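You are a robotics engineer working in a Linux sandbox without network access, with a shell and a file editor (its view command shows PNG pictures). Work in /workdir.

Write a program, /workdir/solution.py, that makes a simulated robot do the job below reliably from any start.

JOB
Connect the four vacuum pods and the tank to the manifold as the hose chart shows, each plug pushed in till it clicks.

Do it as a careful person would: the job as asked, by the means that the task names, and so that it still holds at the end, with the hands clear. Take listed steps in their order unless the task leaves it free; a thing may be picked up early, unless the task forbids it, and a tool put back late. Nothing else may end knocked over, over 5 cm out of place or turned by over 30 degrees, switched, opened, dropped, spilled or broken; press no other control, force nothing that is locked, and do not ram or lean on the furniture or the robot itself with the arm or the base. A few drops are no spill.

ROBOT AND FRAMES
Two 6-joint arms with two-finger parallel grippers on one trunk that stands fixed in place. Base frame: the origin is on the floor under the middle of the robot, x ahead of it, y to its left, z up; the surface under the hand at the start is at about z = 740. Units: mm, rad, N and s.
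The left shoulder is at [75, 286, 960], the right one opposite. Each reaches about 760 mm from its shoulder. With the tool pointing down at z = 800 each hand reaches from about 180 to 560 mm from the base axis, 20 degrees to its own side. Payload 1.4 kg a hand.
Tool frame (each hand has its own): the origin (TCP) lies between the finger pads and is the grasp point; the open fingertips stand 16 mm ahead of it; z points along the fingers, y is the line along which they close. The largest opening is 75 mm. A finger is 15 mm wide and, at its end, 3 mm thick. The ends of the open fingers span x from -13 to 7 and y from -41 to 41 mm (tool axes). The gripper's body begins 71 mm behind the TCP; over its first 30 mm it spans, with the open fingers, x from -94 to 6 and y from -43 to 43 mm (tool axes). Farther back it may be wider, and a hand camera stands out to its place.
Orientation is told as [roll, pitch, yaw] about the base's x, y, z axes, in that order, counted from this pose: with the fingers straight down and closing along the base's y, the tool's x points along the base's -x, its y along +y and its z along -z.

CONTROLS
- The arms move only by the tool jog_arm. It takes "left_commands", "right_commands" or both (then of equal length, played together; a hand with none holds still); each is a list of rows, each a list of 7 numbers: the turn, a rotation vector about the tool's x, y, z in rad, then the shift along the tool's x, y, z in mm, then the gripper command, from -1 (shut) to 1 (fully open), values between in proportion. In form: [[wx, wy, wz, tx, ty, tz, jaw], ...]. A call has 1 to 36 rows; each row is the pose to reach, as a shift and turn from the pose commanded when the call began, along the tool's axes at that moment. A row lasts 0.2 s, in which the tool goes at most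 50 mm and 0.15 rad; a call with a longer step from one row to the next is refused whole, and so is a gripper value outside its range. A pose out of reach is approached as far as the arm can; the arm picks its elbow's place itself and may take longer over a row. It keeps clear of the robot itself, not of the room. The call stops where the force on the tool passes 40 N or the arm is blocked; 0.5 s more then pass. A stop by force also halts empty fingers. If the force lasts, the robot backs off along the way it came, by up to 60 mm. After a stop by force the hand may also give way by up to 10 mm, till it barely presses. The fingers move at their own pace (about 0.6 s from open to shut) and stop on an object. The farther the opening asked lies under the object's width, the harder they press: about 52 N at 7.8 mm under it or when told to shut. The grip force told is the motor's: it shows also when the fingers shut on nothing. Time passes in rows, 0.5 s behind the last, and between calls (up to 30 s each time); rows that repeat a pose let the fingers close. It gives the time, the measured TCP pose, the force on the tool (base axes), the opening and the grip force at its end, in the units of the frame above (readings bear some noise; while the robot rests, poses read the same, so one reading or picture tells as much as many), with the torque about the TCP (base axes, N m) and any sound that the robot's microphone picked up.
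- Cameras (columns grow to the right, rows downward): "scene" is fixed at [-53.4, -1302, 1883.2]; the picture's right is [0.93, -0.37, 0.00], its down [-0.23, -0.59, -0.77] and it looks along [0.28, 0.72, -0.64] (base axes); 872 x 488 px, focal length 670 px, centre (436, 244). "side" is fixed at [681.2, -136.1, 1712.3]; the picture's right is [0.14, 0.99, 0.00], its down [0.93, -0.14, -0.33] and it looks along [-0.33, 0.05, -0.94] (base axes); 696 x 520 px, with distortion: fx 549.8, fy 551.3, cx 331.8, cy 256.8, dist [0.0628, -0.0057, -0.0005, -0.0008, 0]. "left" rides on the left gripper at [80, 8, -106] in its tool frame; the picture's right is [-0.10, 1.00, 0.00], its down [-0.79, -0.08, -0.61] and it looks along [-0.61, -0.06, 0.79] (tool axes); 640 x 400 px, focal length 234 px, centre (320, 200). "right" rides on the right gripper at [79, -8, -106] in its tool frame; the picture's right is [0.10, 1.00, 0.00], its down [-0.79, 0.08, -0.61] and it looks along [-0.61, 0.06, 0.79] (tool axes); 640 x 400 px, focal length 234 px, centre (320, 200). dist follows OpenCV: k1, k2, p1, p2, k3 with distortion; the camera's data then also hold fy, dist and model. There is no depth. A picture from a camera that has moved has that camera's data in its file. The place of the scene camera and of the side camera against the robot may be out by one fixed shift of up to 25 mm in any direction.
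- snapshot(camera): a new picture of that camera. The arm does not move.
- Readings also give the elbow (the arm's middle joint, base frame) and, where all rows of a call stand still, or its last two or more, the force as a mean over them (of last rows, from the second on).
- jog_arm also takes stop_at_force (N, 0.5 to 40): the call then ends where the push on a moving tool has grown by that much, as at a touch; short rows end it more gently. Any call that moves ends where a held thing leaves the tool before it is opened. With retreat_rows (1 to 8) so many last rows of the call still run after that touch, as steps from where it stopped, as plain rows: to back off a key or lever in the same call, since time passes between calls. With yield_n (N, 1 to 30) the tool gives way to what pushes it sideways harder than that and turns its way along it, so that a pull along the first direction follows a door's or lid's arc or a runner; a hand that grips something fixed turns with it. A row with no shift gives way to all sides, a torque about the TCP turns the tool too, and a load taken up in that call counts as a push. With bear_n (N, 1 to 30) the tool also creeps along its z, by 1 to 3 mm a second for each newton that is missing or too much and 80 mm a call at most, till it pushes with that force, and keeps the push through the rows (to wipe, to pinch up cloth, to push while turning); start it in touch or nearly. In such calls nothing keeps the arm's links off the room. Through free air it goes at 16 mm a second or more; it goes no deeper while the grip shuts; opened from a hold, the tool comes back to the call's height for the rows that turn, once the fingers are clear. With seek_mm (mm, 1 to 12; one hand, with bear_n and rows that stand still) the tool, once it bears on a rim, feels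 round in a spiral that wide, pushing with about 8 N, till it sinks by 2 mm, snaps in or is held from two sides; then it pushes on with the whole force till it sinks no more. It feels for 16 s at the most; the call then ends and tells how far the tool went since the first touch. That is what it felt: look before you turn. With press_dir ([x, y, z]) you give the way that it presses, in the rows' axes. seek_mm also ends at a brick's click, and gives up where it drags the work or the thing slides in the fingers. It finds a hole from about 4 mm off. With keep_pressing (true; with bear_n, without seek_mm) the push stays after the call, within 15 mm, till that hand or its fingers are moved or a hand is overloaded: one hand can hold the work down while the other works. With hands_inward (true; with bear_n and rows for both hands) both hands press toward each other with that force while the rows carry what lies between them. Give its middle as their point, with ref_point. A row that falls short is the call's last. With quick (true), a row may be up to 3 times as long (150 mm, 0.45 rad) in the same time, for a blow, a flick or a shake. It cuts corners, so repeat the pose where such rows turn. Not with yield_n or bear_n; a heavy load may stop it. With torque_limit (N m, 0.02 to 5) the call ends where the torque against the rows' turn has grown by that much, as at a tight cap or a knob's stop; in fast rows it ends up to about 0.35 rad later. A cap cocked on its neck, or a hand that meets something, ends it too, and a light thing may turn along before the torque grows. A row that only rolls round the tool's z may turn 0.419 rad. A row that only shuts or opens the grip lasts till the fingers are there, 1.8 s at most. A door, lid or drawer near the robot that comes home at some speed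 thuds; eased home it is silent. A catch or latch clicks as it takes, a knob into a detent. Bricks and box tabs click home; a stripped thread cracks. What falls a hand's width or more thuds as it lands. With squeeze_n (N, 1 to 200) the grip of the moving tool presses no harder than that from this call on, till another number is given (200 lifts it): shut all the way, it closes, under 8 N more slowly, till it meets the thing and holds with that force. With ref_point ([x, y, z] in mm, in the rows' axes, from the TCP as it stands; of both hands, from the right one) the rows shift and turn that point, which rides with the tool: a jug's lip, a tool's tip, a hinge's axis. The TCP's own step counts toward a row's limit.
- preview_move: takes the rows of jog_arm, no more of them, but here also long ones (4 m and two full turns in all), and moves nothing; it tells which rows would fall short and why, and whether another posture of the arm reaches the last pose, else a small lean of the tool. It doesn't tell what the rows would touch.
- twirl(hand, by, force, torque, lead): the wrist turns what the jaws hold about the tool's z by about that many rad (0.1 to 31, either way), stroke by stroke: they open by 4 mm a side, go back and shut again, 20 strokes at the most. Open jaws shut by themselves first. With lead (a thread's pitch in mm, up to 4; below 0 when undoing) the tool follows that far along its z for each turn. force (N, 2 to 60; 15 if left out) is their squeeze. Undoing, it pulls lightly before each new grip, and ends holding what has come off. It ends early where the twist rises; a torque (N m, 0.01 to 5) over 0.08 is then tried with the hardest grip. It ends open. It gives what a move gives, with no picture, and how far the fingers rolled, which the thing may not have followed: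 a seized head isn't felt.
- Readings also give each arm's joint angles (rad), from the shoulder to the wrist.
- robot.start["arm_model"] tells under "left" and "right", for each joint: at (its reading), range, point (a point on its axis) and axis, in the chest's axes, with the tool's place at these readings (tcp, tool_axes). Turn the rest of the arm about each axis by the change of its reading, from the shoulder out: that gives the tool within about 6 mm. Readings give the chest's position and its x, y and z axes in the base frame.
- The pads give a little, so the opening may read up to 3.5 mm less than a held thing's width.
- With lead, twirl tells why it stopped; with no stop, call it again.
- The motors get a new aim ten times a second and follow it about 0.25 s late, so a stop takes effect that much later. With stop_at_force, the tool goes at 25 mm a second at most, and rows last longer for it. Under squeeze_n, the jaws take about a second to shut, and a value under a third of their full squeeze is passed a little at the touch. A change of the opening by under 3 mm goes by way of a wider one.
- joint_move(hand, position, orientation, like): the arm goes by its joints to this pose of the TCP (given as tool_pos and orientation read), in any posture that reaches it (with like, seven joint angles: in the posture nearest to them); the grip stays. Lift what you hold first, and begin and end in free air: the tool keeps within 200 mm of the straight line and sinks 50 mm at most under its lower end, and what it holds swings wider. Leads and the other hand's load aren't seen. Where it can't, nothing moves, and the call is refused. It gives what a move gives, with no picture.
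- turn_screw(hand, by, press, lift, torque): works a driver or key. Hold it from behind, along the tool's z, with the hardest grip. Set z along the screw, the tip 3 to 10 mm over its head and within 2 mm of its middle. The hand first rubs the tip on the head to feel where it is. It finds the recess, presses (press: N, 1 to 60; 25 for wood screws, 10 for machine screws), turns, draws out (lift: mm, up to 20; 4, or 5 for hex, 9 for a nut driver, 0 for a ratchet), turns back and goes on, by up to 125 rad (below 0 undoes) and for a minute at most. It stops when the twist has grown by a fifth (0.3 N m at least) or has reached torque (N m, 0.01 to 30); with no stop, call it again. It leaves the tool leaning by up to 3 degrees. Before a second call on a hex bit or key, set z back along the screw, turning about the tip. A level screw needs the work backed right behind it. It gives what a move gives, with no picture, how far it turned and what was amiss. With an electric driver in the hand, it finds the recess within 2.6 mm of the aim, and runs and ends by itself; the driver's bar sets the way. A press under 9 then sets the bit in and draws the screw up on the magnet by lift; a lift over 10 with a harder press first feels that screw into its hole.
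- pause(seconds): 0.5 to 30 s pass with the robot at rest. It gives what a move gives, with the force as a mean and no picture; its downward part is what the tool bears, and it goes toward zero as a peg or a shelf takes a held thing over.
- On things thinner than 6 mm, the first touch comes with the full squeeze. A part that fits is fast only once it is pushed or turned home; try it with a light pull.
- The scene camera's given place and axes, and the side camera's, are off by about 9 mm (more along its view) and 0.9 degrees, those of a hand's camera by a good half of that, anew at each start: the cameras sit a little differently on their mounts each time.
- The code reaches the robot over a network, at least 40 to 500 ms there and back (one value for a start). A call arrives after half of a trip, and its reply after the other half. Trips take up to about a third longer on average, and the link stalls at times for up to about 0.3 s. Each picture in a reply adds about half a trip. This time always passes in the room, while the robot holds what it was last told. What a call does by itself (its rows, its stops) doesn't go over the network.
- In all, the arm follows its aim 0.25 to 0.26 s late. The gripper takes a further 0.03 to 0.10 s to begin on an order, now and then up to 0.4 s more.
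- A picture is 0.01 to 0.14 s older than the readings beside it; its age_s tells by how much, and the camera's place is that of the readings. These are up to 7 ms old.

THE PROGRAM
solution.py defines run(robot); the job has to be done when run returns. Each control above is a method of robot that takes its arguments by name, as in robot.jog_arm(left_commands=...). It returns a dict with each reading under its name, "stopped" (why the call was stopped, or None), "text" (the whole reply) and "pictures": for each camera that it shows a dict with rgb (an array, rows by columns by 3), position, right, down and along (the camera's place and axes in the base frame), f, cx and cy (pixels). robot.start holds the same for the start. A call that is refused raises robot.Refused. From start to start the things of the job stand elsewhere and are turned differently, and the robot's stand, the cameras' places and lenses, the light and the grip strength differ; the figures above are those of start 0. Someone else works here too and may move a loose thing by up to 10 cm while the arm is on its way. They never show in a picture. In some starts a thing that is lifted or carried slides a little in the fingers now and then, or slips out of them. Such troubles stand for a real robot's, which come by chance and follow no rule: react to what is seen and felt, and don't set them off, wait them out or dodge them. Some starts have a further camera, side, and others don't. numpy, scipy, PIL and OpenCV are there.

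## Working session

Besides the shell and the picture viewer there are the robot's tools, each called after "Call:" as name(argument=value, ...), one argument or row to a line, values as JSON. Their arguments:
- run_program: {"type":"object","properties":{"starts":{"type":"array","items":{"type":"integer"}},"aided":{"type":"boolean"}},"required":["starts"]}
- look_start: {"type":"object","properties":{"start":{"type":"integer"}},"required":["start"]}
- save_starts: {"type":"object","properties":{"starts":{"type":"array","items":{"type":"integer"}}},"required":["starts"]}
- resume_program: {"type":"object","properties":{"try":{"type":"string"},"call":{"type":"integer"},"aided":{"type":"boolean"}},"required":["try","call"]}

Start 0 reads:
t: 0.0
left_tool_pos: [265.8, 67.5, 981.2]
left_orientation: [-0.005, -0.005, -0.011]
left_contact_force: [-0.1, 0.6, 0.3]
left_wrist_torque: [0.0, -0.04, -0.04]
left_finger_gap: 75.3
left_grip_force: 0.0
left_joint angles: [0.75, 0.258, 0.0, 1.527, 1.349, 1.571, 0.74]
left_elbow: [125.0, 237.7, 1215.7]
right_tool_pos: [338.7, -203.5, 981.0]
right_orientation: [0.009, -0.005, 0.009]
right_contact_force: [-1.9, 0.1, 0.2]
right_wrist_torque: [0.02, -0.01, 0.02]
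right_finger_gap: 75.2
right_grip_force: 0.1
right_joint angles: [0.288, 0.241, 0.0, 1.55, 1.344, 1.564, 0.279]
right_elbow: [139.1, -275.8, 1219.1]
chest position: [0.1, -0.0, 960.0]
chest axes: [[1.0, 0.0, 0.0], [0.0, 1.0, 0.0], [0.0, 0.0, 1.0]]
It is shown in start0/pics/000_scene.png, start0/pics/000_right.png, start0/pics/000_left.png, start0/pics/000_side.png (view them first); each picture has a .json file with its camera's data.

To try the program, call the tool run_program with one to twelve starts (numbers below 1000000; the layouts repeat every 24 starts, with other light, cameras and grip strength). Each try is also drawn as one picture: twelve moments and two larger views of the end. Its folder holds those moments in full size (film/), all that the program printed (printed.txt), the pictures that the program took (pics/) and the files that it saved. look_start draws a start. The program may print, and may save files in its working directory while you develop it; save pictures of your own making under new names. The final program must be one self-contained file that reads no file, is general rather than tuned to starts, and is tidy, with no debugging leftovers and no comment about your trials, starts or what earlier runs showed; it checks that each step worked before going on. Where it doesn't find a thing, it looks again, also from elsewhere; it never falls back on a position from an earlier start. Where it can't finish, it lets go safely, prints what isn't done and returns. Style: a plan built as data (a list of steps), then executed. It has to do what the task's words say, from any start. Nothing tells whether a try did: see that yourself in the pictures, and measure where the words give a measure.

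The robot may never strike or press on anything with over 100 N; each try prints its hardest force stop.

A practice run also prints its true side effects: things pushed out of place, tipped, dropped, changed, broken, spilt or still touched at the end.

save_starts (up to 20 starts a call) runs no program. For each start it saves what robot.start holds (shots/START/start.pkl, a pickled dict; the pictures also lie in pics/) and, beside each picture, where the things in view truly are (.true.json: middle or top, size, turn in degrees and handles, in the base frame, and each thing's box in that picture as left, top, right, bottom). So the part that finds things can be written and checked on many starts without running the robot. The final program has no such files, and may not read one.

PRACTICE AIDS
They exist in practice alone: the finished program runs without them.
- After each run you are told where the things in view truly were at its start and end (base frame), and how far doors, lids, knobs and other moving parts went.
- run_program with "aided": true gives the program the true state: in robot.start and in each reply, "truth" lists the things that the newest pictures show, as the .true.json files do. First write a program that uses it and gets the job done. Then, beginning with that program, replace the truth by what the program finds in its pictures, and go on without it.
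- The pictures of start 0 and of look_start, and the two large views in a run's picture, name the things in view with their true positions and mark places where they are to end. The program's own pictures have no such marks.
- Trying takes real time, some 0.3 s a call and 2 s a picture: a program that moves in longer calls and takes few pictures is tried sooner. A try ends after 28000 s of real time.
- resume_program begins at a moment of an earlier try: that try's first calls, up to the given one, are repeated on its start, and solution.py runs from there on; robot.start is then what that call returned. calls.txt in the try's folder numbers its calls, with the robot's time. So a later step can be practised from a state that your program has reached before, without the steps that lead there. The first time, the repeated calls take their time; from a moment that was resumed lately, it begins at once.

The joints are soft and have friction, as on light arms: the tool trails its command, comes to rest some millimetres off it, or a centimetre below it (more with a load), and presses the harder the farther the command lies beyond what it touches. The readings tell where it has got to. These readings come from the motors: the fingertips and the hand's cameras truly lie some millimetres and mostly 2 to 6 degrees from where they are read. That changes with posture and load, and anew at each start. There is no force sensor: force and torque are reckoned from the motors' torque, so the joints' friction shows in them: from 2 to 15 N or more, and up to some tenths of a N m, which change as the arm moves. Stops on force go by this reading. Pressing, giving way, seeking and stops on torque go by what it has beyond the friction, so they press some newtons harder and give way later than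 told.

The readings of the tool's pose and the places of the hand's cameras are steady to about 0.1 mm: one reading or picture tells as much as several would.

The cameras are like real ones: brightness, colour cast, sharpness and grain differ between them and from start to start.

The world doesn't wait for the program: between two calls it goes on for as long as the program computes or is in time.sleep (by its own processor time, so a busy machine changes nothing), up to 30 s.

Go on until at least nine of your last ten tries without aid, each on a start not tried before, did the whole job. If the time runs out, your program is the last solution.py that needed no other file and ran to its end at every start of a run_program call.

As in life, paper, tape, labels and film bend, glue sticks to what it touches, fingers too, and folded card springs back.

```bash
cd /workdir; ls -laR . | head -50; nproc; free -g; python3 -c "import cv2, numpy, scipy; print(cv2.__version__, numpy.__version__, scipy.__version__)"
```

```text
.:
total 16
drwxr-xr-x  4 agent agent 4096 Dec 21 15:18 .
drwxr-xr-x 22 root  root  4096 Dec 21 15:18 ..
drwxr-xr-x  2 agent agent 4096 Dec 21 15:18 pics
drwxr-xr-x  3 agent agent 4096 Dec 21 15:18 start0

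./pics:
total 8
drwxr-xr-x 2 agent agent 4096 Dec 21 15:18 .
drwxr-xr-x 4 agent agent 4096 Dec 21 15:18 ..

./start0:
total 12
drwxr-xr-x 3 agent agent 4096 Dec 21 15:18 .
drwxr-xr-x 4 agent agent 4096 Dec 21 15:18 ..
drwxr-xr-x 2 agent agent 4096 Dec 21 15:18 pics

./start0/pics:
total 1776
drwxr-xr-x 2 agent agent   4096 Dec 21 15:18 .
drwxr-xr-x 3 agent agent   4096 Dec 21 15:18 ..
-rw-r--r-- 1 agent agent    196 Jan  1  1970 000_left.json
-rw-r--r-- 1 agent agent 352518 Jan  1  1970 000_left.png
-rw-r--r-- 1 agent agent    195 Jan  1  1970 000_right.json
-rw-r--r-- 1 agent agent 340280 Jan  1  1970 000_right.png
-rw-r--r-- 1 agent agent    196 Jan  1  1970 000_scene.json
-rw-r--r-- 1 agent agent 613552 Jan  1  1970 000_scene.png
-rw-r--r-- 1 agent agent    276 Jan  1  1970 000_side.json
-rw-r--r-- 1 agent agent 476421 Jan  1  1970 000_side.png
2
               total        used        free      shared  buff/cache   available
Mem:               3           0           3           0           0           3
Swap:              0           0           0
4.12.0 2.3.5 1.16.1
```

View /workdir/start0/pics/000_scene.png

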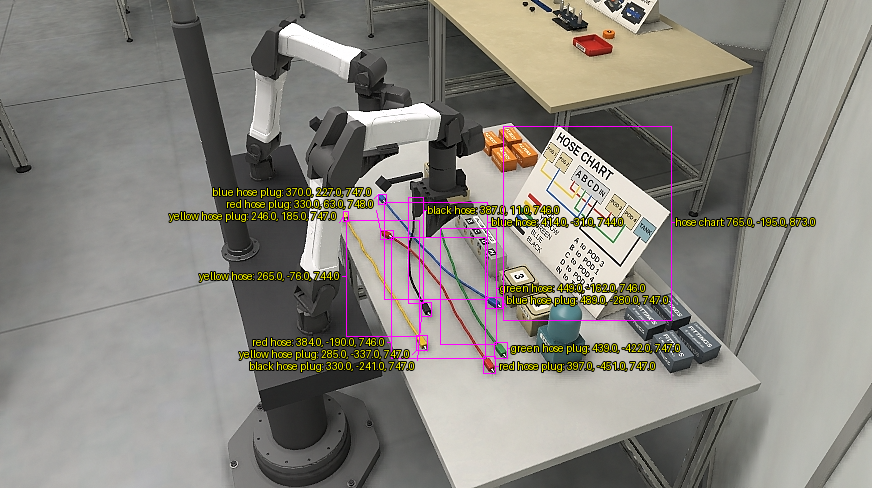

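View /workdir/start0/pics/000_side.png

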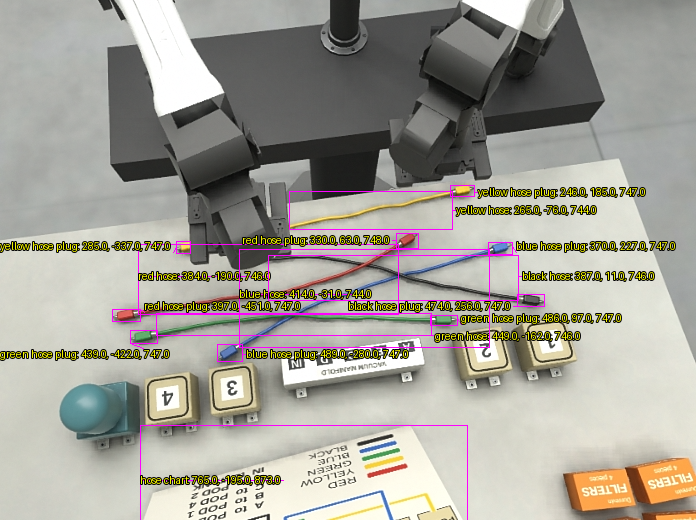

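View /workdir/start0/pics/000_left.png

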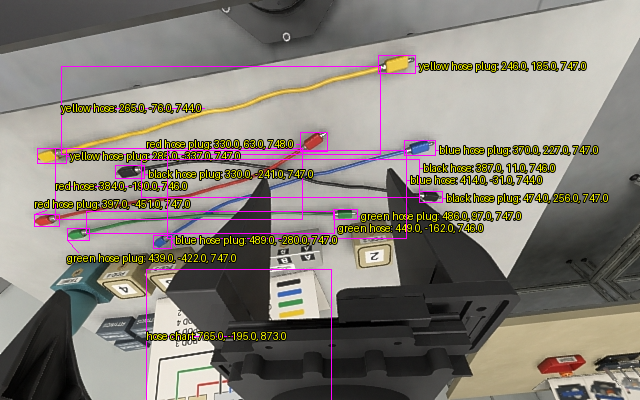

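View /workdir/start0/pics/000_right.png

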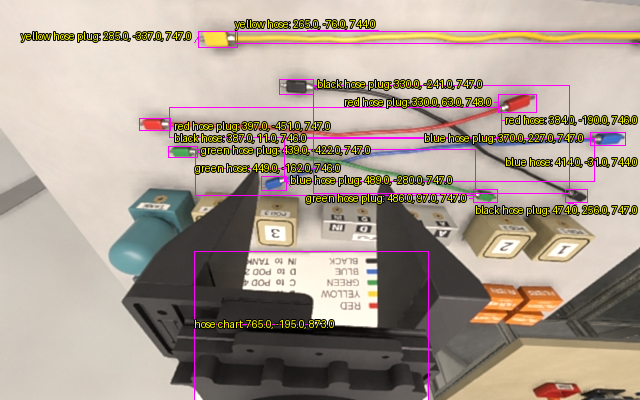

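Call:
save_starts(
  starts=[0,1,2,3,4,5,6,7,8,9,10,11],
)

```text
shots/0: start.pkl, pics/000_scene.true.json, pics/000_right.true.json, pics/000_left.true.json, pics/000_side.true.json
shots/1: start.pkl, pics/000_scene.true.json, pics/000_right.true.json, pics/000_left.true.json, pics/000_side.true.json
shots/2: start.pkl, pics/000_scene.true.json, pics/000_right.true.json, pics/000_left.true.json, pics/000_side.true.json
shots/3: start.pkl, pics/000_scene.true.json, pics/000_right.true.json, pics/000_left.true.json, pics/000_side.true.json
shots/4: start.pkl, pics/000_scene.true.json, pics/000_right.true.json, pics/000_left.true.json, pics/000_side.true.json
shots/5: start.pkl, pics/000_scene.true.json, pics/000_right.true.json, pics/000_left.true.json, pics/000_side.true.json
shots/6: start.pkl, pics/000_scene.true.json, pics/000_right.true.json, pics/000_left.true.json, pics/000_side.true.json
shots/7: start.pkl, pics/000_scene.true.json, pics/000_right.true.json, pics/000_left.true.json, pics/000_side.true.json
shots/8: start.pkl, pics/000_scene.true.json, pics/000_right.true.json, pics/000_left.true.json, pics/000_side.true.json
shots/9: start.pkl, pics/000_scene.true.json, pics/000_right.true.json, pics/000_left.true.json, pics/000_side.true.json
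shots/10: start.pkl, pics/000_scene.true.json, pics/000_right.true.json, pics/000_left.true.json, pics/000_side.true.json
shots/11: start.pkl, pics/000_scene.true.json, pics/000_right.true.json, pics/000_left.true.json, pics/000_side.true.json
```

```bash
cd /workdir; cat start0/pics/*.json; ls -R shots | head -40
```

```text
{"position": [185.6, 76.7, 1088.4], "right": [0.1069, 0.9942, -0.0044], "down": [0.783, -0.0814, 0.6166], "along": [0.6126, -0.0693, -0.7873], "f": 234.3, "cx": 320.0, "cy": 200.0, "age_s": 0.077}{"position": [258.5, -212.1, 1086.8], "right": [-0.107, 0.9943, 0.0085], "down": [0.7837, 0.079, 0.6161], "along": [0.6119, 0.0725, -0.7875], "f": 234.3, "cx": 320.0, "cy": 200.0, "age_s": 0.096}{"position": [-53.4, -1302.0, 1883.2], "right": [0.9299, -0.3679, 0.0], "down": [-0.235, -0.5941, -0.7693], "along": [0.283, 0.7153, -0.6389], "f": 670.4, "cx": 436.0, "cy": 244.0, "age_s": 0.102}{"position": [681.2, -136.1, 1712.3], "right": [0.1434, 0.9897, 0.0], "down": [0.9338, -0.1353, -0.3311], "along": [-0.3277, 0.0475, -0.9436], "f": 549.8, "cx": 331.8, "cy": 256.8, "fy": 551.3, "dist": [0.0628, -0.0057, -0.0005, -0.0008, 0], "model": "radial", "age_s": 0.093}shots:
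0
1
10
11
2
3
4
5
6
7
8
9

shots/0:
pics
start.pkl

shots/0/pics:
000_left.json
000_left.png
000_left.true.json
000_right.json
000_right.png
000_right.true.json
000_scene.json
000_scene.png
000_scene.true.json
000_side.json
000_side.png
000_side.true.json

shots/1:
pics
start.pkl

shots/1/pics:
000_left.json
000_left.png
000_left.true.json
```

```bash
cd /workdir; cat shots/0/pics/000_side.true.json; echo; python3 -c "
import pickle
d=pickle.load(open('shots/0/start.pkl','rb'))
for k,v in d.items():
    if k!='pictures': print(k, repr(v))
    else:
        for c,p in v.items(): print(c,{a:(b if a!='rgb' else b.shape) for a,b in p.items()})
"
```

```text
{"time_s": 0.0, "things": [{"name": "red hose", "centre": [384.0, -190.0, 746.0], "corners": [[339.0, 44.0, 750.0], [396.0, -430.0, 747.0], [396.0, -430.0, 747.0], [339.0, 44.0, 750.0]], "top_z": 750.0, "box": [138, 244, 398, 314]}, {"name": "red hose plug", "centre": [330.0, 63.0, 748.0], "size": [15.0, 15.0, 46.0], "yaw": -66.0, "tilt": 86, "foot_top_z": [739.0, 757.0], "box": [396, 233, 418, 248]}, {"name": "red hose plug", "centre": [397.0, -451.0, 747.0], "size": [15.0, 15.0, 46.0], "yaw": 107.0, "tilt": 90, "foot_top_z": [740.0, 755.0], "box": [112, 309, 140, 321]}, {"name": "yellow hose", "centre": [265.0, -76.0, 744.0], "corners": [[247.0, 165.0, 747.0], [283.0, -316.0, 747.0], [283.0, -316.0, 747.0], [247.0, 165.0, 747.0]], "top_z": 747.0, "box": [289, 191, 452, 229]}, {"name": "yellow hose plug", "centre": [246.0, 185.0, 747.0], "size": [15.0, 15.0, 46.0], "yaw": 17.0, "tilt": 90, "foot_top_z": [740.0, 755.0], "box": [450, 185, 474, 196]}, {"name": "yellow hose plug", "centre": [285.0, -337.0, 747.0], "size": [15.0, 15.0, 46.0], "yaw": 152.0, "tilt": 90, "foot_top_z": [740.0, 755.0], "box": [176, 241, 190, 253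]}, {"name": "green hose", "centre": [449.0, -162.0, 746.0], "corners": [[438.0, -401.0, 747.0], [438.0, -401.0, 747.0], [483.0, 76.0, 747.0], [483.0, 76.0, 747.0]], "top_z": 749.0, "box": [156, 313, 431, 335]}, {"name": "green hose plug", "centre": [486.0, 97.0, 747.0], "size": [15.0, 15.0, 46.0], "yaw": 95.0, "tilt": 90, "foot_top_z": [740.0, 755.0], "box": [430, 315, 457, 325]}, {"name": "green hose plug", "centre": [439.0, -422.0, 747.0], "size": [15.0, 15.0, 46.0], "yaw": 82.0, "tilt": 90, "foot_top_z": [740.0, 755.0], "box": [130, 330, 157, 343]}, {"name": "blue hose", "centre": [414.0, -31.0, 744.0], "corners": [[373.0, 206.0, 747.0], [481.0, -261.0, 747.0], [481.0, -261.0, 747.0], [373.0, 206.0, 747.0]], "top_z": 747.0, "box": [239, 249, 489, 347]}, {"name": "blue hose plug", "centre": [370.0, 227.0, 747.0], "size": [15.0, 15.0, 46.0], "yaw": 100.0, "tilt": 90, "foot_top_z": [740.0, 755.0], "box": [488, 242, 512, 254]}, {"name": "blue hose plug", "centre": [489.0, -280.0, 747.0], "size": [15.0, 15.0, 46.0], "yaw": 139.0, "tilt": 90, "foot_top_z": [740.0, 755.0], "box": [217, 344, 242, 361]}, {"name": "black hose", "centre": [387.0, 11.0, 746.0], "corners": [[330.0, -220.0, 747.0], [330.0, -220.0, 747.0], [468.0, 237.0, 747.0], [468.0, 237.0, 747.0]], "top_z": 749.0, "box": [268, 255, 518, 300]}, {"name": "black hose plug", "centre": [474.0, 256.0, 747.0], "size": [15.0, 15.0, 46.0], "yaw": 45.0, "tilt": 90, "foot_top_z": [740.0, 755.0], "box": [517, 294, 544, 306]}, {"name": "black hose plug", "centre": [330.0, -241.0, 747.0], "size": [15.0, 15.0, 46.0], "yaw": 156.0, "tilt": 90, "foot_top_z": [740.0, 755.0]}, {"name": "hose chart", "centre": [765.0, -195.0, 873.0], "size": [420.0, 193.0, 265.0], "yaw": -85.0, "tilt": 0, "foot_top_z": [740.0, 1005.0], "box": [140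, 425, 467, 530]}]}
stopped None
text 't: 0.0\nleft_tool_pos: [265.8, 67.5, 981.2]\nleft_orientation: [-0.005, -0.005, -0.011]\nleft_contact_force: [-0.1, 0.6, 0.3]\nleft_wrist_torque: [0.0, -0.04, -0.04]\nleft_finger_gap: 75.3\nleft_grip_force: 0.0\nleft_joint angles: [0.75, 0.258, 0.0, 1.527, 1.349, 1.571, 0.74]\nleft_elbow: [125.0, 237.7, 1215.7]\nright_tool_pos: [338.7, -203.5, 981.0]\nright_orientation: [0.009, -0.005, 0.009]\nright_contact_force: [-1.9, 0.1, 0.2]\nright_wrist_torque: [0.02, -0.01, 0.02]\nright_finger_gap: 75.2\nright_grip_force: 0.1\nright_joint angles: [0.288, 0.241, 0.0, 1.55, 1.344, 1.564, 0.279]\nright_elbow: [139.1, -275.8, 1219.1]\nchest position: [0.1, -0.0, 960.0]\nchest axes: [[1.0, 0.0, 0.0], [0.0, 1.0, 0.0], [0.0, 0.0, 1.0]]'
t 0.0
left_tool_pos [265.8, 67.5, 981.2]
left_orientation [-0.005, -0.005, -0.011]
left_contact_force [-0.1, 0.6, 0.3]
left_wrist_torque [0.0, -0.04, -0.04]
left_finger_gap 75.3
left_grip_force 0.0
left_joint angles [0.75, 0.258, 0.0, 1.527, 1.349, 1.571, 0.74]
left_elbow [125.0, 237.7, 1215.7]
right_tool_pos [338.7, -203.5, 981.0]
right_orientation [0.009, -0.005, 0.009]
right_contact_force [-1.9, 0.1, 0.2]
right_wrist_torque [0.02, -0.01, 0.02]
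right_finger_gap 75.2
right_grip_force 0.1
right_joint angles [0.288, 0.241, 0.0, 1.55, 1.344, 1.564, 0.279]
right_elbow [139.1, -275.8, 1219.1]
chest position [0.1, -0.0, 960.0]
chest axes [[1.0, 0.0, 0.0], [0.0, 1.0, 0.0], [0.0, 0.0, 1.0]]
scene {'position': array([  -53.4, -1302. ,  1883.2]), 'right': array([ 0.9299, -0.3679,  0.    ]), 'down': array([-0.235 , -0.5941, -0.7693]), 'along': array([ 0.283 ,  0.7153, -0.6389]), 'f': 670.4, 'cx': 436.0, 'cy': 244.0, 'age_s': 0.102, 'rgb': (488, 872, 3)}
right {'position': array([ 258.5, -212.1, 1086.8]), 'right': array([-0.107 ,  0.9943,  0.0085]), 'down': array([0.7837, 0.079 , 0.6161]), 'along': array([ 0.6119,  0.0725, -0.7875]), 'f': 234.3, 'cx': 320.0, 'cy': 200.0, 'age_s': 0.096, 'rgb': (400, 640, 3)}
left {'position': array([ 185.6,   76.7, 1088.4]), 'right': array([ 0.1069,  0.9942, -0.0044]), 'down': array([ 0.783 , -0.0814,  0.6166]), 'along': array([ 0.6126, -0.0693, -0.7873]), 'f': 234.3, 'cx': 320.0, 'cy': 200.0, 'age_s': 0.077, 'rgb': (400, 640, 3)}
side {'position': array([ 681.2, -136.1, 1712.3]), 'right': array([0.1434, 0.9897, 0.    ]), 'down': array([ 0.9338, -0.1353, -0.3311]), 'along': array([-0.3277,  0.0475, -0.9436]), 'f': 549.8, 'cx': 331.8, 'cy': 256.8, 'fy': 551.3, 'dist': array([ 0.0628, -0.0057, -0.0005, -0.0008,  0.    ]), 'model': 'radial', 'age_s': 0.093, 'rgb': (520, 696, 3)}
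arm_model {'left': {'at': [0.75032, 0.25813, 0.0, 1.52699, 1.34896, 1.57149, 0.74072], 'range': [[-2.58309, 3.01942], [-1.53589, 2.05949], [0.0, 0.0], [0.03491, 3.05433], [-1.53589, 1.53589], [0.03491, 3.10669], [-2.05949, 2.05949]], 'point': [[60.0, 300.0, -40.9], [74.6, 286.3, 0.0], [74.6, 286.3, 0.0], [123.9, 240.4, 255.3], [308.3, 68.4, 261.8], [337.6, 41.1, 188.1], [309.0, 67.9, 152.5]], 'axis': [[0.0, 0.0, -1.0], [0.6819, 0.7314, 0.0], [0.0, 0.0, 0.0], [0.6819, 0.7314, 0.0], [0.6819, 0.7314, 0.0], [0.7314, -0.6819, 0.0076], [-0.006, 0.0047, 1.0]], 'slides': [False, False, False, False, False, False, False], 'tcp': [265.8, 67.7, 21.2], 'tool_axes': [[-0.9999, 0.0096, -0.0061], [0.0096, 0.9999, -0.0046], [0.006, -0.0047, -1.0]]}, 'right': {'at': [0.28833, 0.24068, 0.0, 1.54933, 1.34425, 1.56347, 0.27925], 'range': [[-2.58309, 3.01942], [-1.53589, 2.05949], [0.0, 0.0], [0.03491, 3.05433], [-1.53589, 1.53589], [0.03491, 3.10669], [-2.05949, 2.05949]], 'point': [[60.0, -300.0, -40.9], [79.2, -294.3, 0.0], [79.2, -294.3, 0.0], [139.5, -276.4, 256.4], [381.3, -204.7, 261.7], [419.7, -193.3, 188.0], [382.0, -204.2, 152.4]], 'axis': [[0.0, 0.0, 1.0], [-0.2843, 0.9587, 0.0], [0.0, 0.0, 0.0], [-0.2843, 0.9587, 0.0], [-0.2843, 0.9587, 0.0], [-0.9587, -0.2843, -0.0073], [0.0049, 0.0091, -0.9999]], 'slides': [False, False, False, False, False, False, False], 'tcp': [338.6, -203.4, 21.2], 'tool_axes': [[-0.9999, -0.0091, -0.005], [-0.0091, 0.9999, 0.0091], [0.0049, 0.0091, -0.9999]]}}
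```

View /workdir/shots/0/pics/000_scene.png

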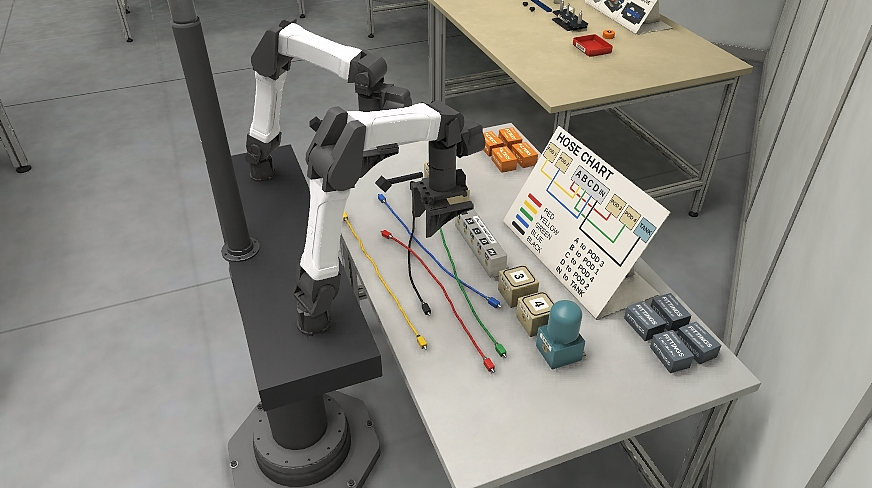

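Call:
save_starts(
  starts=[12,13,14,15,16,17,18,19,20,21,22,23],
)

```text
shots/12: start.pkl, pics/000_scene.true.json, pics/000_right.true.json, pics/000_left.true.json, pics/000_side.true.json
shots/13: start.pkl, pics/000_scene.true.json, pics/000_right.true.json, pics/000_left.true.json, pics/000_side.true.json
shots/14: start.pkl, pics/000_scene.true.json, pics/000_right.true.json, pics/000_left.true.json, pics/000_side.true.json
shots/15: start.pkl, pics/000_scene.true.json, pics/000_right.true.json, pics/000_left.true.json, pics/000_side.true.json
shots/16: start.pkl, pics/000_scene.true.json, pics/000_right.true.json, pics/000_left.true.json, pics/000_side.true.json
shots/17: start.pkl, pics/000_scene.true.json, pics/000_right.true.json, pics/000_left.true.json, pics/000_side.true.json
shots/18: start.pkl, pics/000_scene.true.json, pics/000_right.true.json, pics/000_left.true.json, pics/000_side.true.json
shots/19: start.pkl, pics/000_scene.true.json, pics/000_right.true.json, pics/000_left.true.json, pics/000_side.true.json
shots/20: start.pkl, pics/000_scene.true.json, pics/000_right.true.json, pics/000_left.true.json, pics/000_side.true.json
shots/21: start.pkl, pics/000_scene.true.json, pics/000_right.true.json, pics/000_left.true.json, pics/000_side.true.json
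shots/22: start.pkl, pics/000_scene.true.json, pics/000_right.true.json, pics/000_left.true.json, pics/000_side.true.json
shots/23: start.pkl, pics/000_scene.true.json, pics/000_right.true.json, pics/000_left.true.json, pics/000_side.true.json
```

```bash
cd /workdir; mkdir -p v; cat > mont.py <<'E'
import cv2, numpy as np, sys
def mont(files, cols, out, scale=1.0, crop=None, labels=None):
    ims=[]
    for i,f in enumerate(files):
        im=cv2.imread(f) if isinstance(f,str) else f
        if im is None: im=np.zeros((100,100,3),np.uint8)
        if crop: im=im[crop[1]:crop[3],crop[0]:crop[2]]
        if scale!=1: im=cv2.resize(im,None,fx=scale,fy=scale,interpolation=cv2.INTER_AREA if scale<1 else cv2.INTER_CUBIC)
        im=im.copy()
        if labels: cv2.putText(im,str(labels[i]),(4,16),0,0.5,(255,0,255),2)
        ims.append(im)
    h=max(i.shape[0] for i in ims); w=max(i.shape[1] for i in ims)
    rows=(len(ims)+cols-1)//cols
    M=np.zeros((rows*h,cols*w,3),np.uint8)
    for i,im in enumerate(ims):
        r,c=divmod(i,cols); M[r*h:r*h+im.shape[0],c*w:c*w+im.shape[1]]=im
    cv2.imwrite(out,M)
E
python3 -c "
from mont import *
mont([f'shots/{i}/pics/000_scene.png' for i in range(1,7)],2,'v/a.png',labels=range(1,7))
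mont([f'shots/{i}/pics/000_side.png' for i in range(0,12)],4,'v/b.png',scale=0.7,labels=range(0,12))
"
```

```text
(no output)
```

View /workdir/v/a.png

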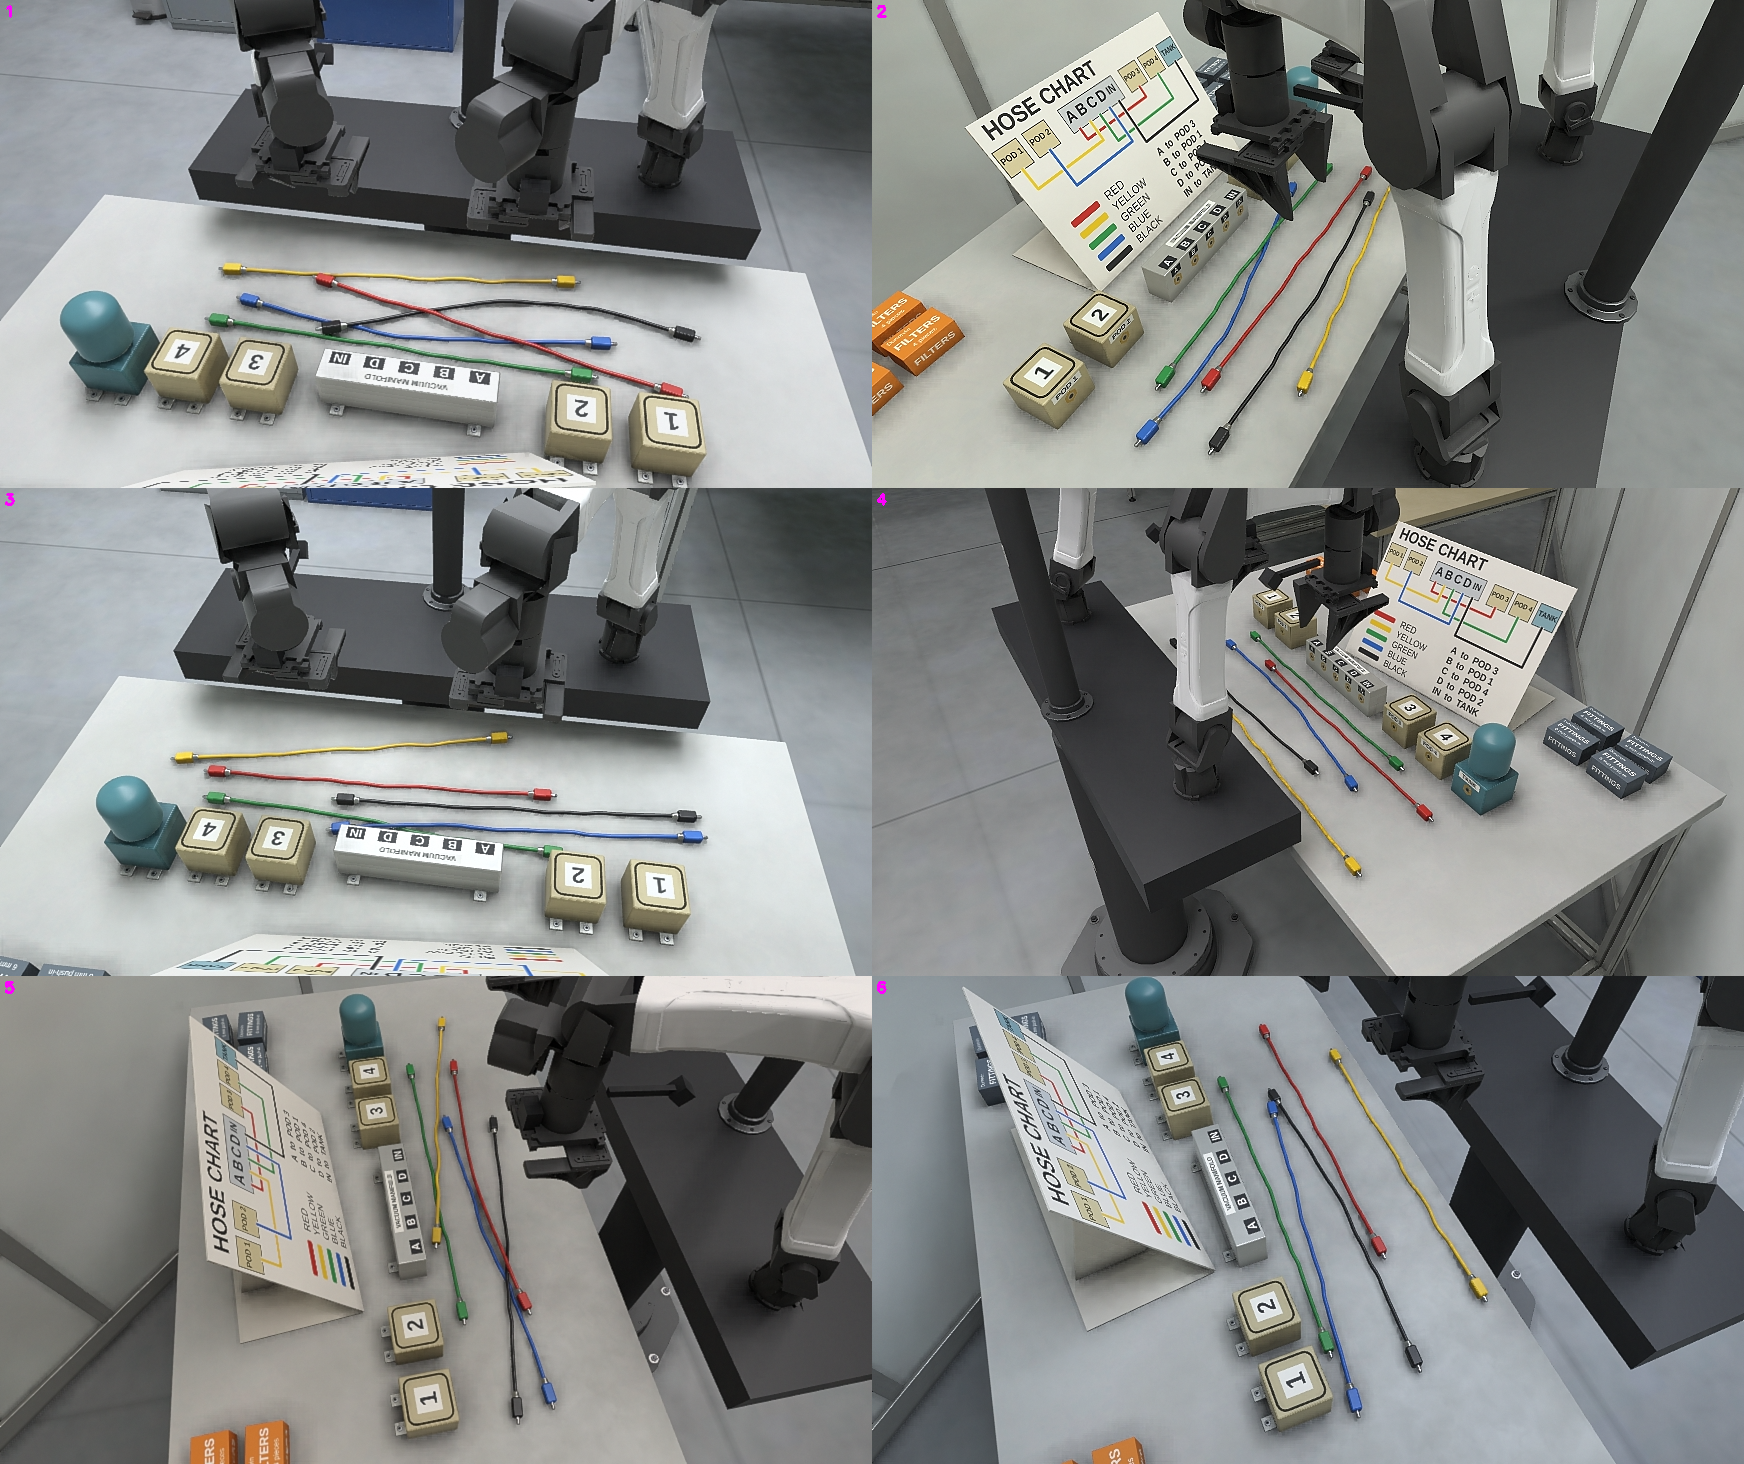

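View /workdir/v/b.png

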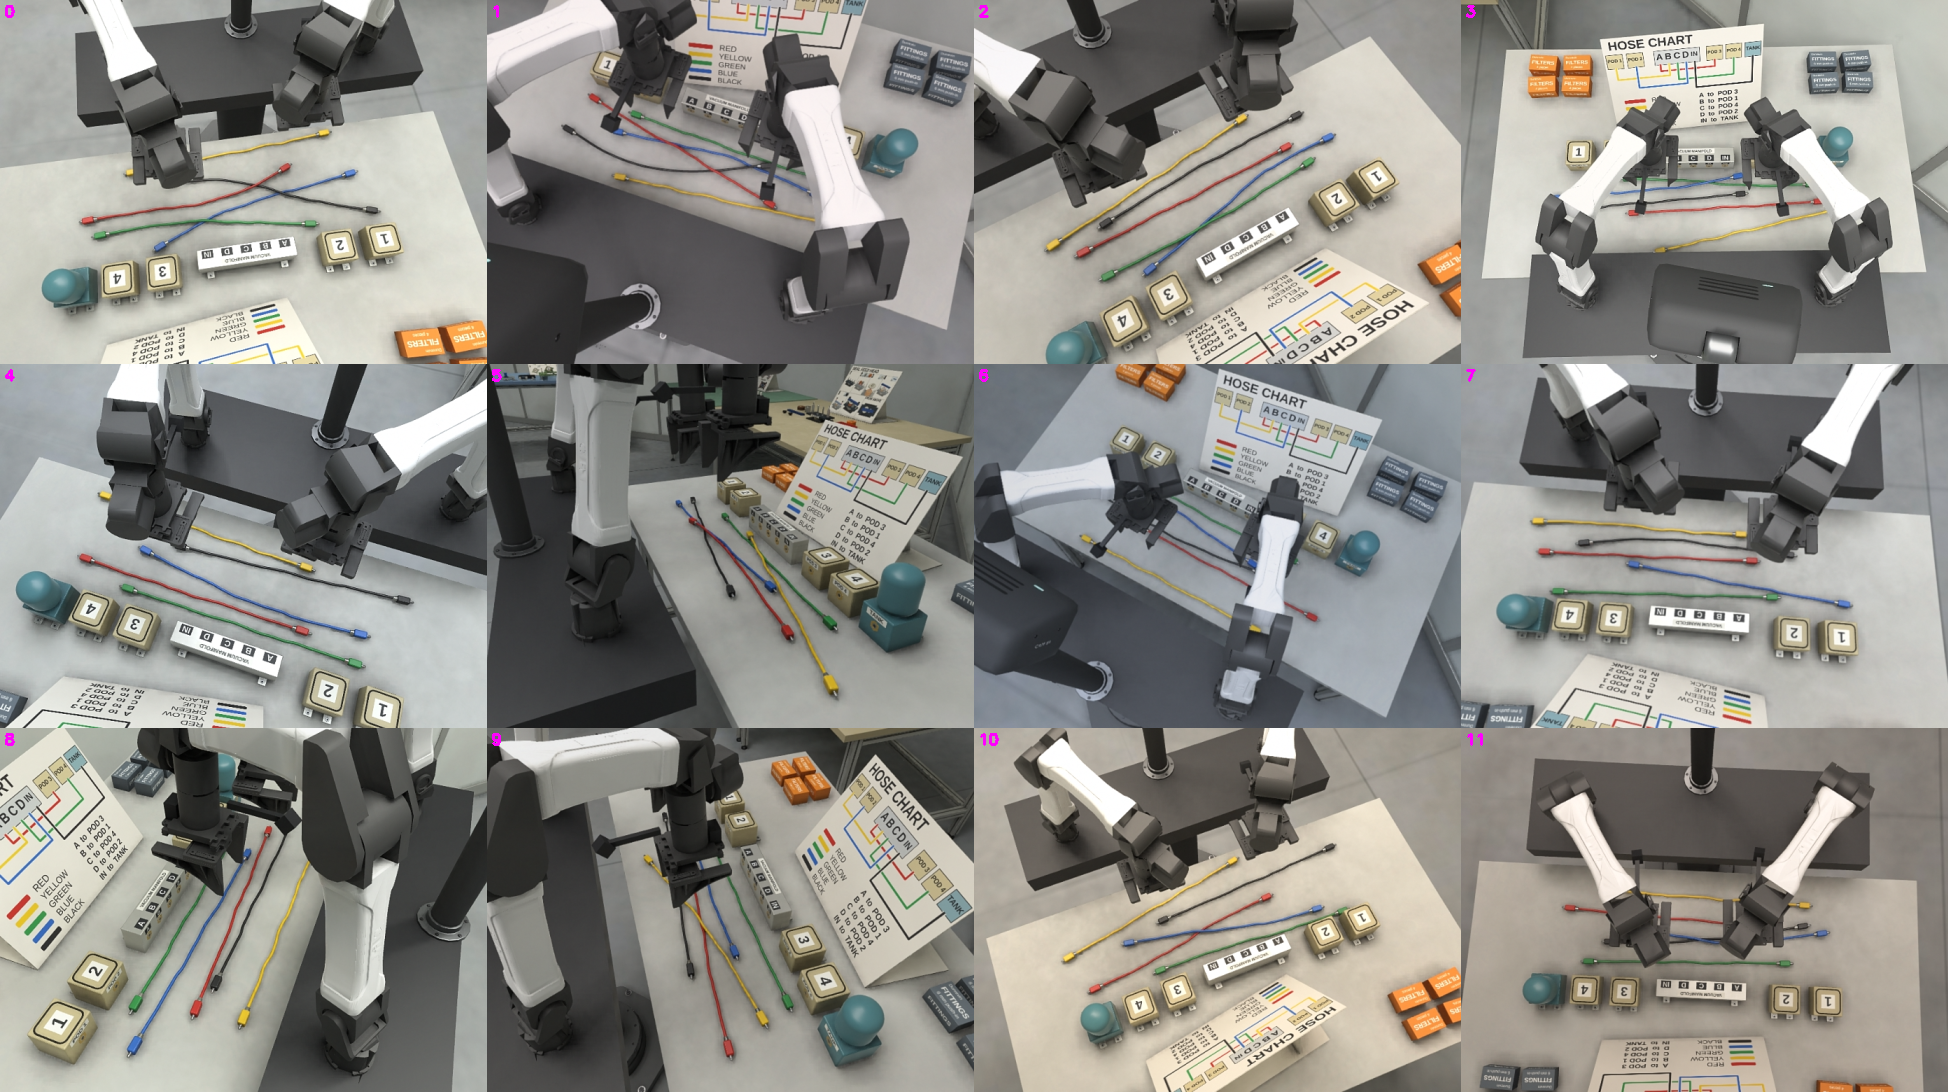

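```bash
cd /workdir; python3 -c "
from mont import *
mont([f'shots/{i}/pics/000_scene.png' for i in range(7,16)],3,'v/a.png',scale=0.75,labels=range(7,16))
mont([f'shots/{i}/pics/000_scene.png' for i in range(16,24)],3,'v/b.png',scale=0.75,labels=range(16,24))
"
python3 - <<'E'
import json,glob,pickle
names=set()
for s in range(24):
    th={}
    for f in glob.glob(f'/workdir/shots/{s}/pics/*.true.json'):
        for t in json.load(open(f))['things']:
            names.add(t['name'])
            th[(t['name'],tuple(t['centre']))]=t
    d=pickle.load(open(f'/workdir/shots/{s}/start.pkl','rb'))
    print(s,list(d['pictures']),d['left_tool_pos'],d['right_tool_pos'],d['chest position'], 'f',d['pictures']['left']['f'],d['pictures']['right']['f'],d['pictures']['left']['rgb'].shape, 'dist' in d['pictures']['left'])
    print('    ',' '.join(f"{k[0][:3]}({k[1][0]:.0f},{k[1][1]:.0f},{k[1][2]:.0f})" for k in sorted(th) if 'plug' in k[0] or 'chart' in k[0]))
print(names)
E
```

```text
0 ['scene', 'right', 'left', 'side'] [265.8, 67.5, 981.2] [338.7, -203.5, 981.0] [0.1, -0.0, 960.0] f 234.3 234.3 (400, 640, 3) False
     bla(330,-241,747) bla(474,256,747) blu(370,227,747) blu(489,-280,747) gre(439,-422,747) gre(486,97,747) hos(765,-195,873) red(330,63,748) red(397,-451,747) yel(246,185,747) yel(285,-337,747)
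1 ['scene', 'right', 'left', 'side'] [318.2, 100.9, 981.6] [295.1, -156.6, 981.1] [0.1, -0.0, 959.9] f 234.3 234.3 (400, 640, 3) False
     bla(279,345,747) bla(351,-158,751) blu(315,227,747) blu(320,-294,747) gre(363,-324,747) gre(372,199,747) hos(632,-49,873) red(263,-194,747) red(379,317,747) yel(206,176,747) yel(264,-345,747)
2 ['scene', 'right', 'left', 'side'] [299.9, 147.7, 1023.6] [313.1, -119.2, 981.2] [-0.1, 0.2, 959.9] f 234.3 234.3 (400, 640, 3) False
     bla(325,349,747) bla(345,-174,747) blu(412,383,747) blu(484,-133,747) gre(443,306,747) gre(452,-217,747) red(380,-243,747) red(384,281,747) yel(268,226,747) yel(333,-293,747)
3 ['scene', 'right', 'left', 'side'] [310.9, 126.7, 981.3] [299.3, -148.5, 981.2] [-0.1, -0.1, 960.1] f 234.3 234.3 (400, 640, 3) False
     bla(302,413,747) bla(343,-109,747) blu(338,417,747) blu(396,-103,748) gre(368,-309,747) gre(393,214,747) hos(647,43,873) red(292,196,747) red(318,-327,747) yel(184,120,747) yel(299,-391,747)
4 ['scene', 'right', 'left', 'side'] [270.4, 49.2, 981.3] [321.3, -230.9, 1006.9] [-0.0, 0.1, 960.1] f 234.3 234.3 (400, 640, 3) False
     bla(256,263,747) bla(292,-259,747) blu(329,-332,747) blu(362,188,747) gre(426,190,747) gre(428,-333,747) hos(701,-158,873) red(392,-456,747) red(395,67,747) yel(225,-484,747) yel(250,38,747)
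5 ['scene', 'right', 'left', 'side'] [313.9, 119.1, 981.2] [294.6, -157.7, 1030.6] [0.1, 0.0, 959.9] f 234.3 234.3 (400, 640, 3) False
     bla(340,-145,747) bla(432,370,747) blu(382,359,747) blu(426,-162,747) gre(472,-311,747) gre(478,212,747) red(379,216,749) red(384,-305,748) yel(383,-437,747) yel(493,75,748)
6 ['scene', 'right', 'left', 'side'] [267.3, 64.9, 981.3] [329.9, -217.3, 981.4] [-0.1, -0.1, 960.1] f 234.3 234.3 (400, 640, 3) False
     bla(391,306,747) bla(400,-216,747) blu(413,-188,747) blu(489,330,747) gre(475,-278,747) gre(492,245,747) hos(721,-113,873) red(357,-389,747) red(360,134,747) yel(256,-274,747) yel(258,250,747)
7 ['scene', 'right', 'left', 'side'] [294.0, 158.6, 981.4] [256.8, -93.0, 1023.0] [0.1, -0.2, 960.1] f 234.3 234.3 (400, 640, 3) False
     bla(308,238,747) bla(318,-283,747) blu(364,-149,747) blu(421,371,747) gre(419,199,747) gre(445,-324,747) red(331,147,747) red(349,-377,747) yel(263,116,747) yel(269,-407,747)
8 ['scene', 'right', 'left', 'side'] [300.9, 149.5, 1001.2] [268.3, -58.4, 981.4] [0.1, 0.1, 960.1] f 234.3 234.3 (400, 640, 3) False
     bla(309,205,747) bla(314,-319,747) blu(379,-155,747) blu(391,368,747) gre(429,299,747) gre(435,-225,747) red(323,268,747) red(358,-255,747) yel(233,-270,747) yel(236,254,747)
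9 ['scene', 'right', 'left', 'side'] [314.9, 110.0, 981.8] [301.5, -147.8, 981.1] [0.0, 0.1, 960.0] f 234.3 234.3 (400, 640, 3) False
     bla(314,-189,747) bla(368,331,747) blu(419,-174,747) blu(427,350,747) gre(470,205,747) gre(485,-319,747) red(343,-373,747) red(367,148,747) yel(288,168,747) yel(424,-336,747)
10 ['scene', 'right', 'left', 'side'] [309.8, 124.2, 1006.5] [303.9, -137.8, 981.4] [-0.0, -0.0, 959.9] f 234.3 234.3 (400, 640, 3) False
     bla(318,383,747) bla(350,-139,747) blu(378,-247,747) blu(475,266,747) gre(480,-194,747) gre(507,329,747) red(393,151,747) red(463,-367,747) yel(255,107,747) yel(357,-407,747)
11 ['scene', 'right', 'left', 'side'] [310.8, 128.2, 981.3] [317.0, -108.8, 981.5] [-0.0, -0.0, 960.0] f 234.3 234.3 (400, 640, 3) False
     bla(311,292,747) bla(377,-226,747) blu(328,343,747) blu(334,-176,747) gre(413,246,747) gre(432,-277,747) hos(714,-10,873) red(291,-339,747) red(317,184,747) yel(237,-228,747) yel(254,295,747)
12 ['scene', 'right', 'left', 'side'] [301.9, 141.4, 981.6] [301.5, -144.4, 981.3] [0.1, -0.1, 960.2] f 234.3 234.3 (400, 640, 3) False
     bla(265,335,747) bla(310,-187,747) blu(353,307,747) blu(354,-215,747) gre(426,211,747) gre(429,-312,747) hos(704,-73,873) red(333,183,747) red(337,-340,747) yel(199,183,747) yel(241,-339,747)
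13 ['scene', 'right', 'left', 'side'] [273.5, 25.6, 981.1] [344.5, -238.2, 981.3] [-0.0, -0.1, 960.0] f 234.3 234.3 (400, 640, 3) False
     bla(256,-321,748) bla(262,191,747) blu(420,-345,747) blu(436,178,747) gre(383,214,747) gre(476,-299,747) hos(753,-158,873) red(357,-463,747) red(376,60,747) yel(285,-402,747) yel(341,115,748)
14 ['scene', 'right', 'left', 'side'] [359.5, 250.1, 981.1] [258.0, -91.9, 1021.2] [-0.0, 0.0, 959.9] f 234.3 234.3 (400, 640, 3) False
     bla(367,390,747) bla(506,-85,811) blu(339,343,747) blu(386,-177,748) gre(405,-250,747) gre(408,271,747) hos(699,98,873) red(333,-362,747) red(458,146,748) yel(267,224,747) yel(280,-300,747)
15 ['scene', 'right', 'left', 'side'] [311.2, 120.7, 981.5] [310.0, -128.0, 981.3] [0.0, -0.1, 960.1] f 234.3 234.3 (400, 640, 3) False
     bla(361,395,747) bla(502,-106,748) blu(441,-226,747) blu(446,296,747) gre(477,162,747) gre(484,-360,747) red(400,127,747) red(437,-395,747) yel(310,112,747) yel(345,-410,747)
16 ['scene', 'right', 'left', 'side'] [320.0, 101.5, 981.5] [320.8, -230.2, 1013.5] [-0.1, -0.0, 960.0] f 234.3 234.3 (400, 640, 3) False
     bla(258,182,747) bla(274,-342,747) blu(350,-212,747) blu(436,303,747) gre(407,-355,747) gre(439,167,747) hos(670,-53,873) red(351,74,748) red(391,-441,747) yel(242,91,747) yel(260,-432,747)
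17 ['scene', 'right', 'left', 'side'] [293.6, 402.1, 979.2] [320.6, -281.4, 981.0] [0.2, 0.1, 959.9] f 234.3 234.3 (400, 640, 3) False
     bla(251,159,747) bla(307,-360,748) blu(346,245,747) blu(388,-276,747) gre(391,-428,747) gre(434,94,747) hos(694,-159,873) red(319,-263,747) red(438,246,747) yel(274,-494,747) yel(303,28,747)
18 ['scene', 'right', 'left', 'side'] [265.3, 65.7, 981.8] [312.6, -241.7, 1026.9] [-0.1, -0.1, 960.1] f 234.3 234.3 (400, 640, 3) False
     bla(350,69,747) bla(399,-451,747) blu(418,218,747) blu(506,-284,748) gre(451,87,747) gre(486,-434,747) red(294,200,748) red(451,-281,751) yel(249,133,747) yel(284,-390,747)
19 ['scene', 'right', 'left', 'side'] [274.1, 17.6, 981.5] [327.1, -222.3, 1005.7] [-0.0, -0.0, 960.2] f 234.3 234.3 (400, 640, 3) False
     bla(389,-251,747) bla(434,269,747) blu(373,202,747) blu(375,-322,747) gre(385,155,747) gre(415,-365,747) hos(716,-154,873) red(330,-345,747) red(335,179,747) yel(217,161,747) yel(236,-362,747)
20 ['scene', 'right', 'left', 'side'] [332.0, 217.4, 981.0] [272.0, -25.4, 981.4] [-0.0, -0.1, 959.9] f 234.3 234.3 (400, 640, 3) False
     bla(293,-90,747) bla(364,428,747) blu(435,-85,747) blu(441,438,747) gre(358,353,747) gre(426,-161,747) hos(722,52,873) red(386,-242,747) red(452,268,748) yel(244,251,747) yel(254,-273,747)
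21 ['scene', 'right', 'left', 'side'] [311.2, 122.2, 981.6] [302.3, -142.3, 981.3] [-0.1, -0.0, 960.0] f 234.3 234.3 (400, 640, 3) False
     bla(344,-307,747) bla(362,216,747) blu(428,269,747) blu(491,-247,747) gre(453,-347,747) gre(457,174,748) hos(723,-120,873) red(399,148,747) red(406,-374,747) yel(250,-342,747) yel(317,177,747)
22 ['scene', 'right', 'left', 'side'] [265.4, 63.3, 981.5] [337.1, -206.3, 981.3] [-0.1, -0.1, 960.0] f 234.3 234.3 (400, 640, 3) False
     bla(239,-193,748) bla(354,314,747) blu(365,-177,747) blu(450,339,747) gre(385,204,748) gre(441,-314,747) hos(699,-74,873) red(267,-356,748) red(353,157,747) yel(262,85,747) yel(318,-435,747)
23 ['scene', 'right', 'left', 'side'] [299.2, 260.7, 980.8] [271.8, -26.3, 981.8] [-0.1, 0.2, 960.0] f 234.3 234.3 (400, 640, 3) False
     bla(225,434,747) bla(247,-89,747) blu(300,473,747) blu(324,-50,747) gre(370,368,747) gre(386,-156,747) hos(634,139,873) red(261,244,747) red(315,-277,747) yel(186,-205,747) yel(213,318,747)
{'black hose plug', 'black hose', 'blue hose plug', 'hose chart', 'green hose', 'blue hose', 'yellow hose plug', 'green hose plug', 'red hose', 'yellow hose', 'red hose plug'}
```

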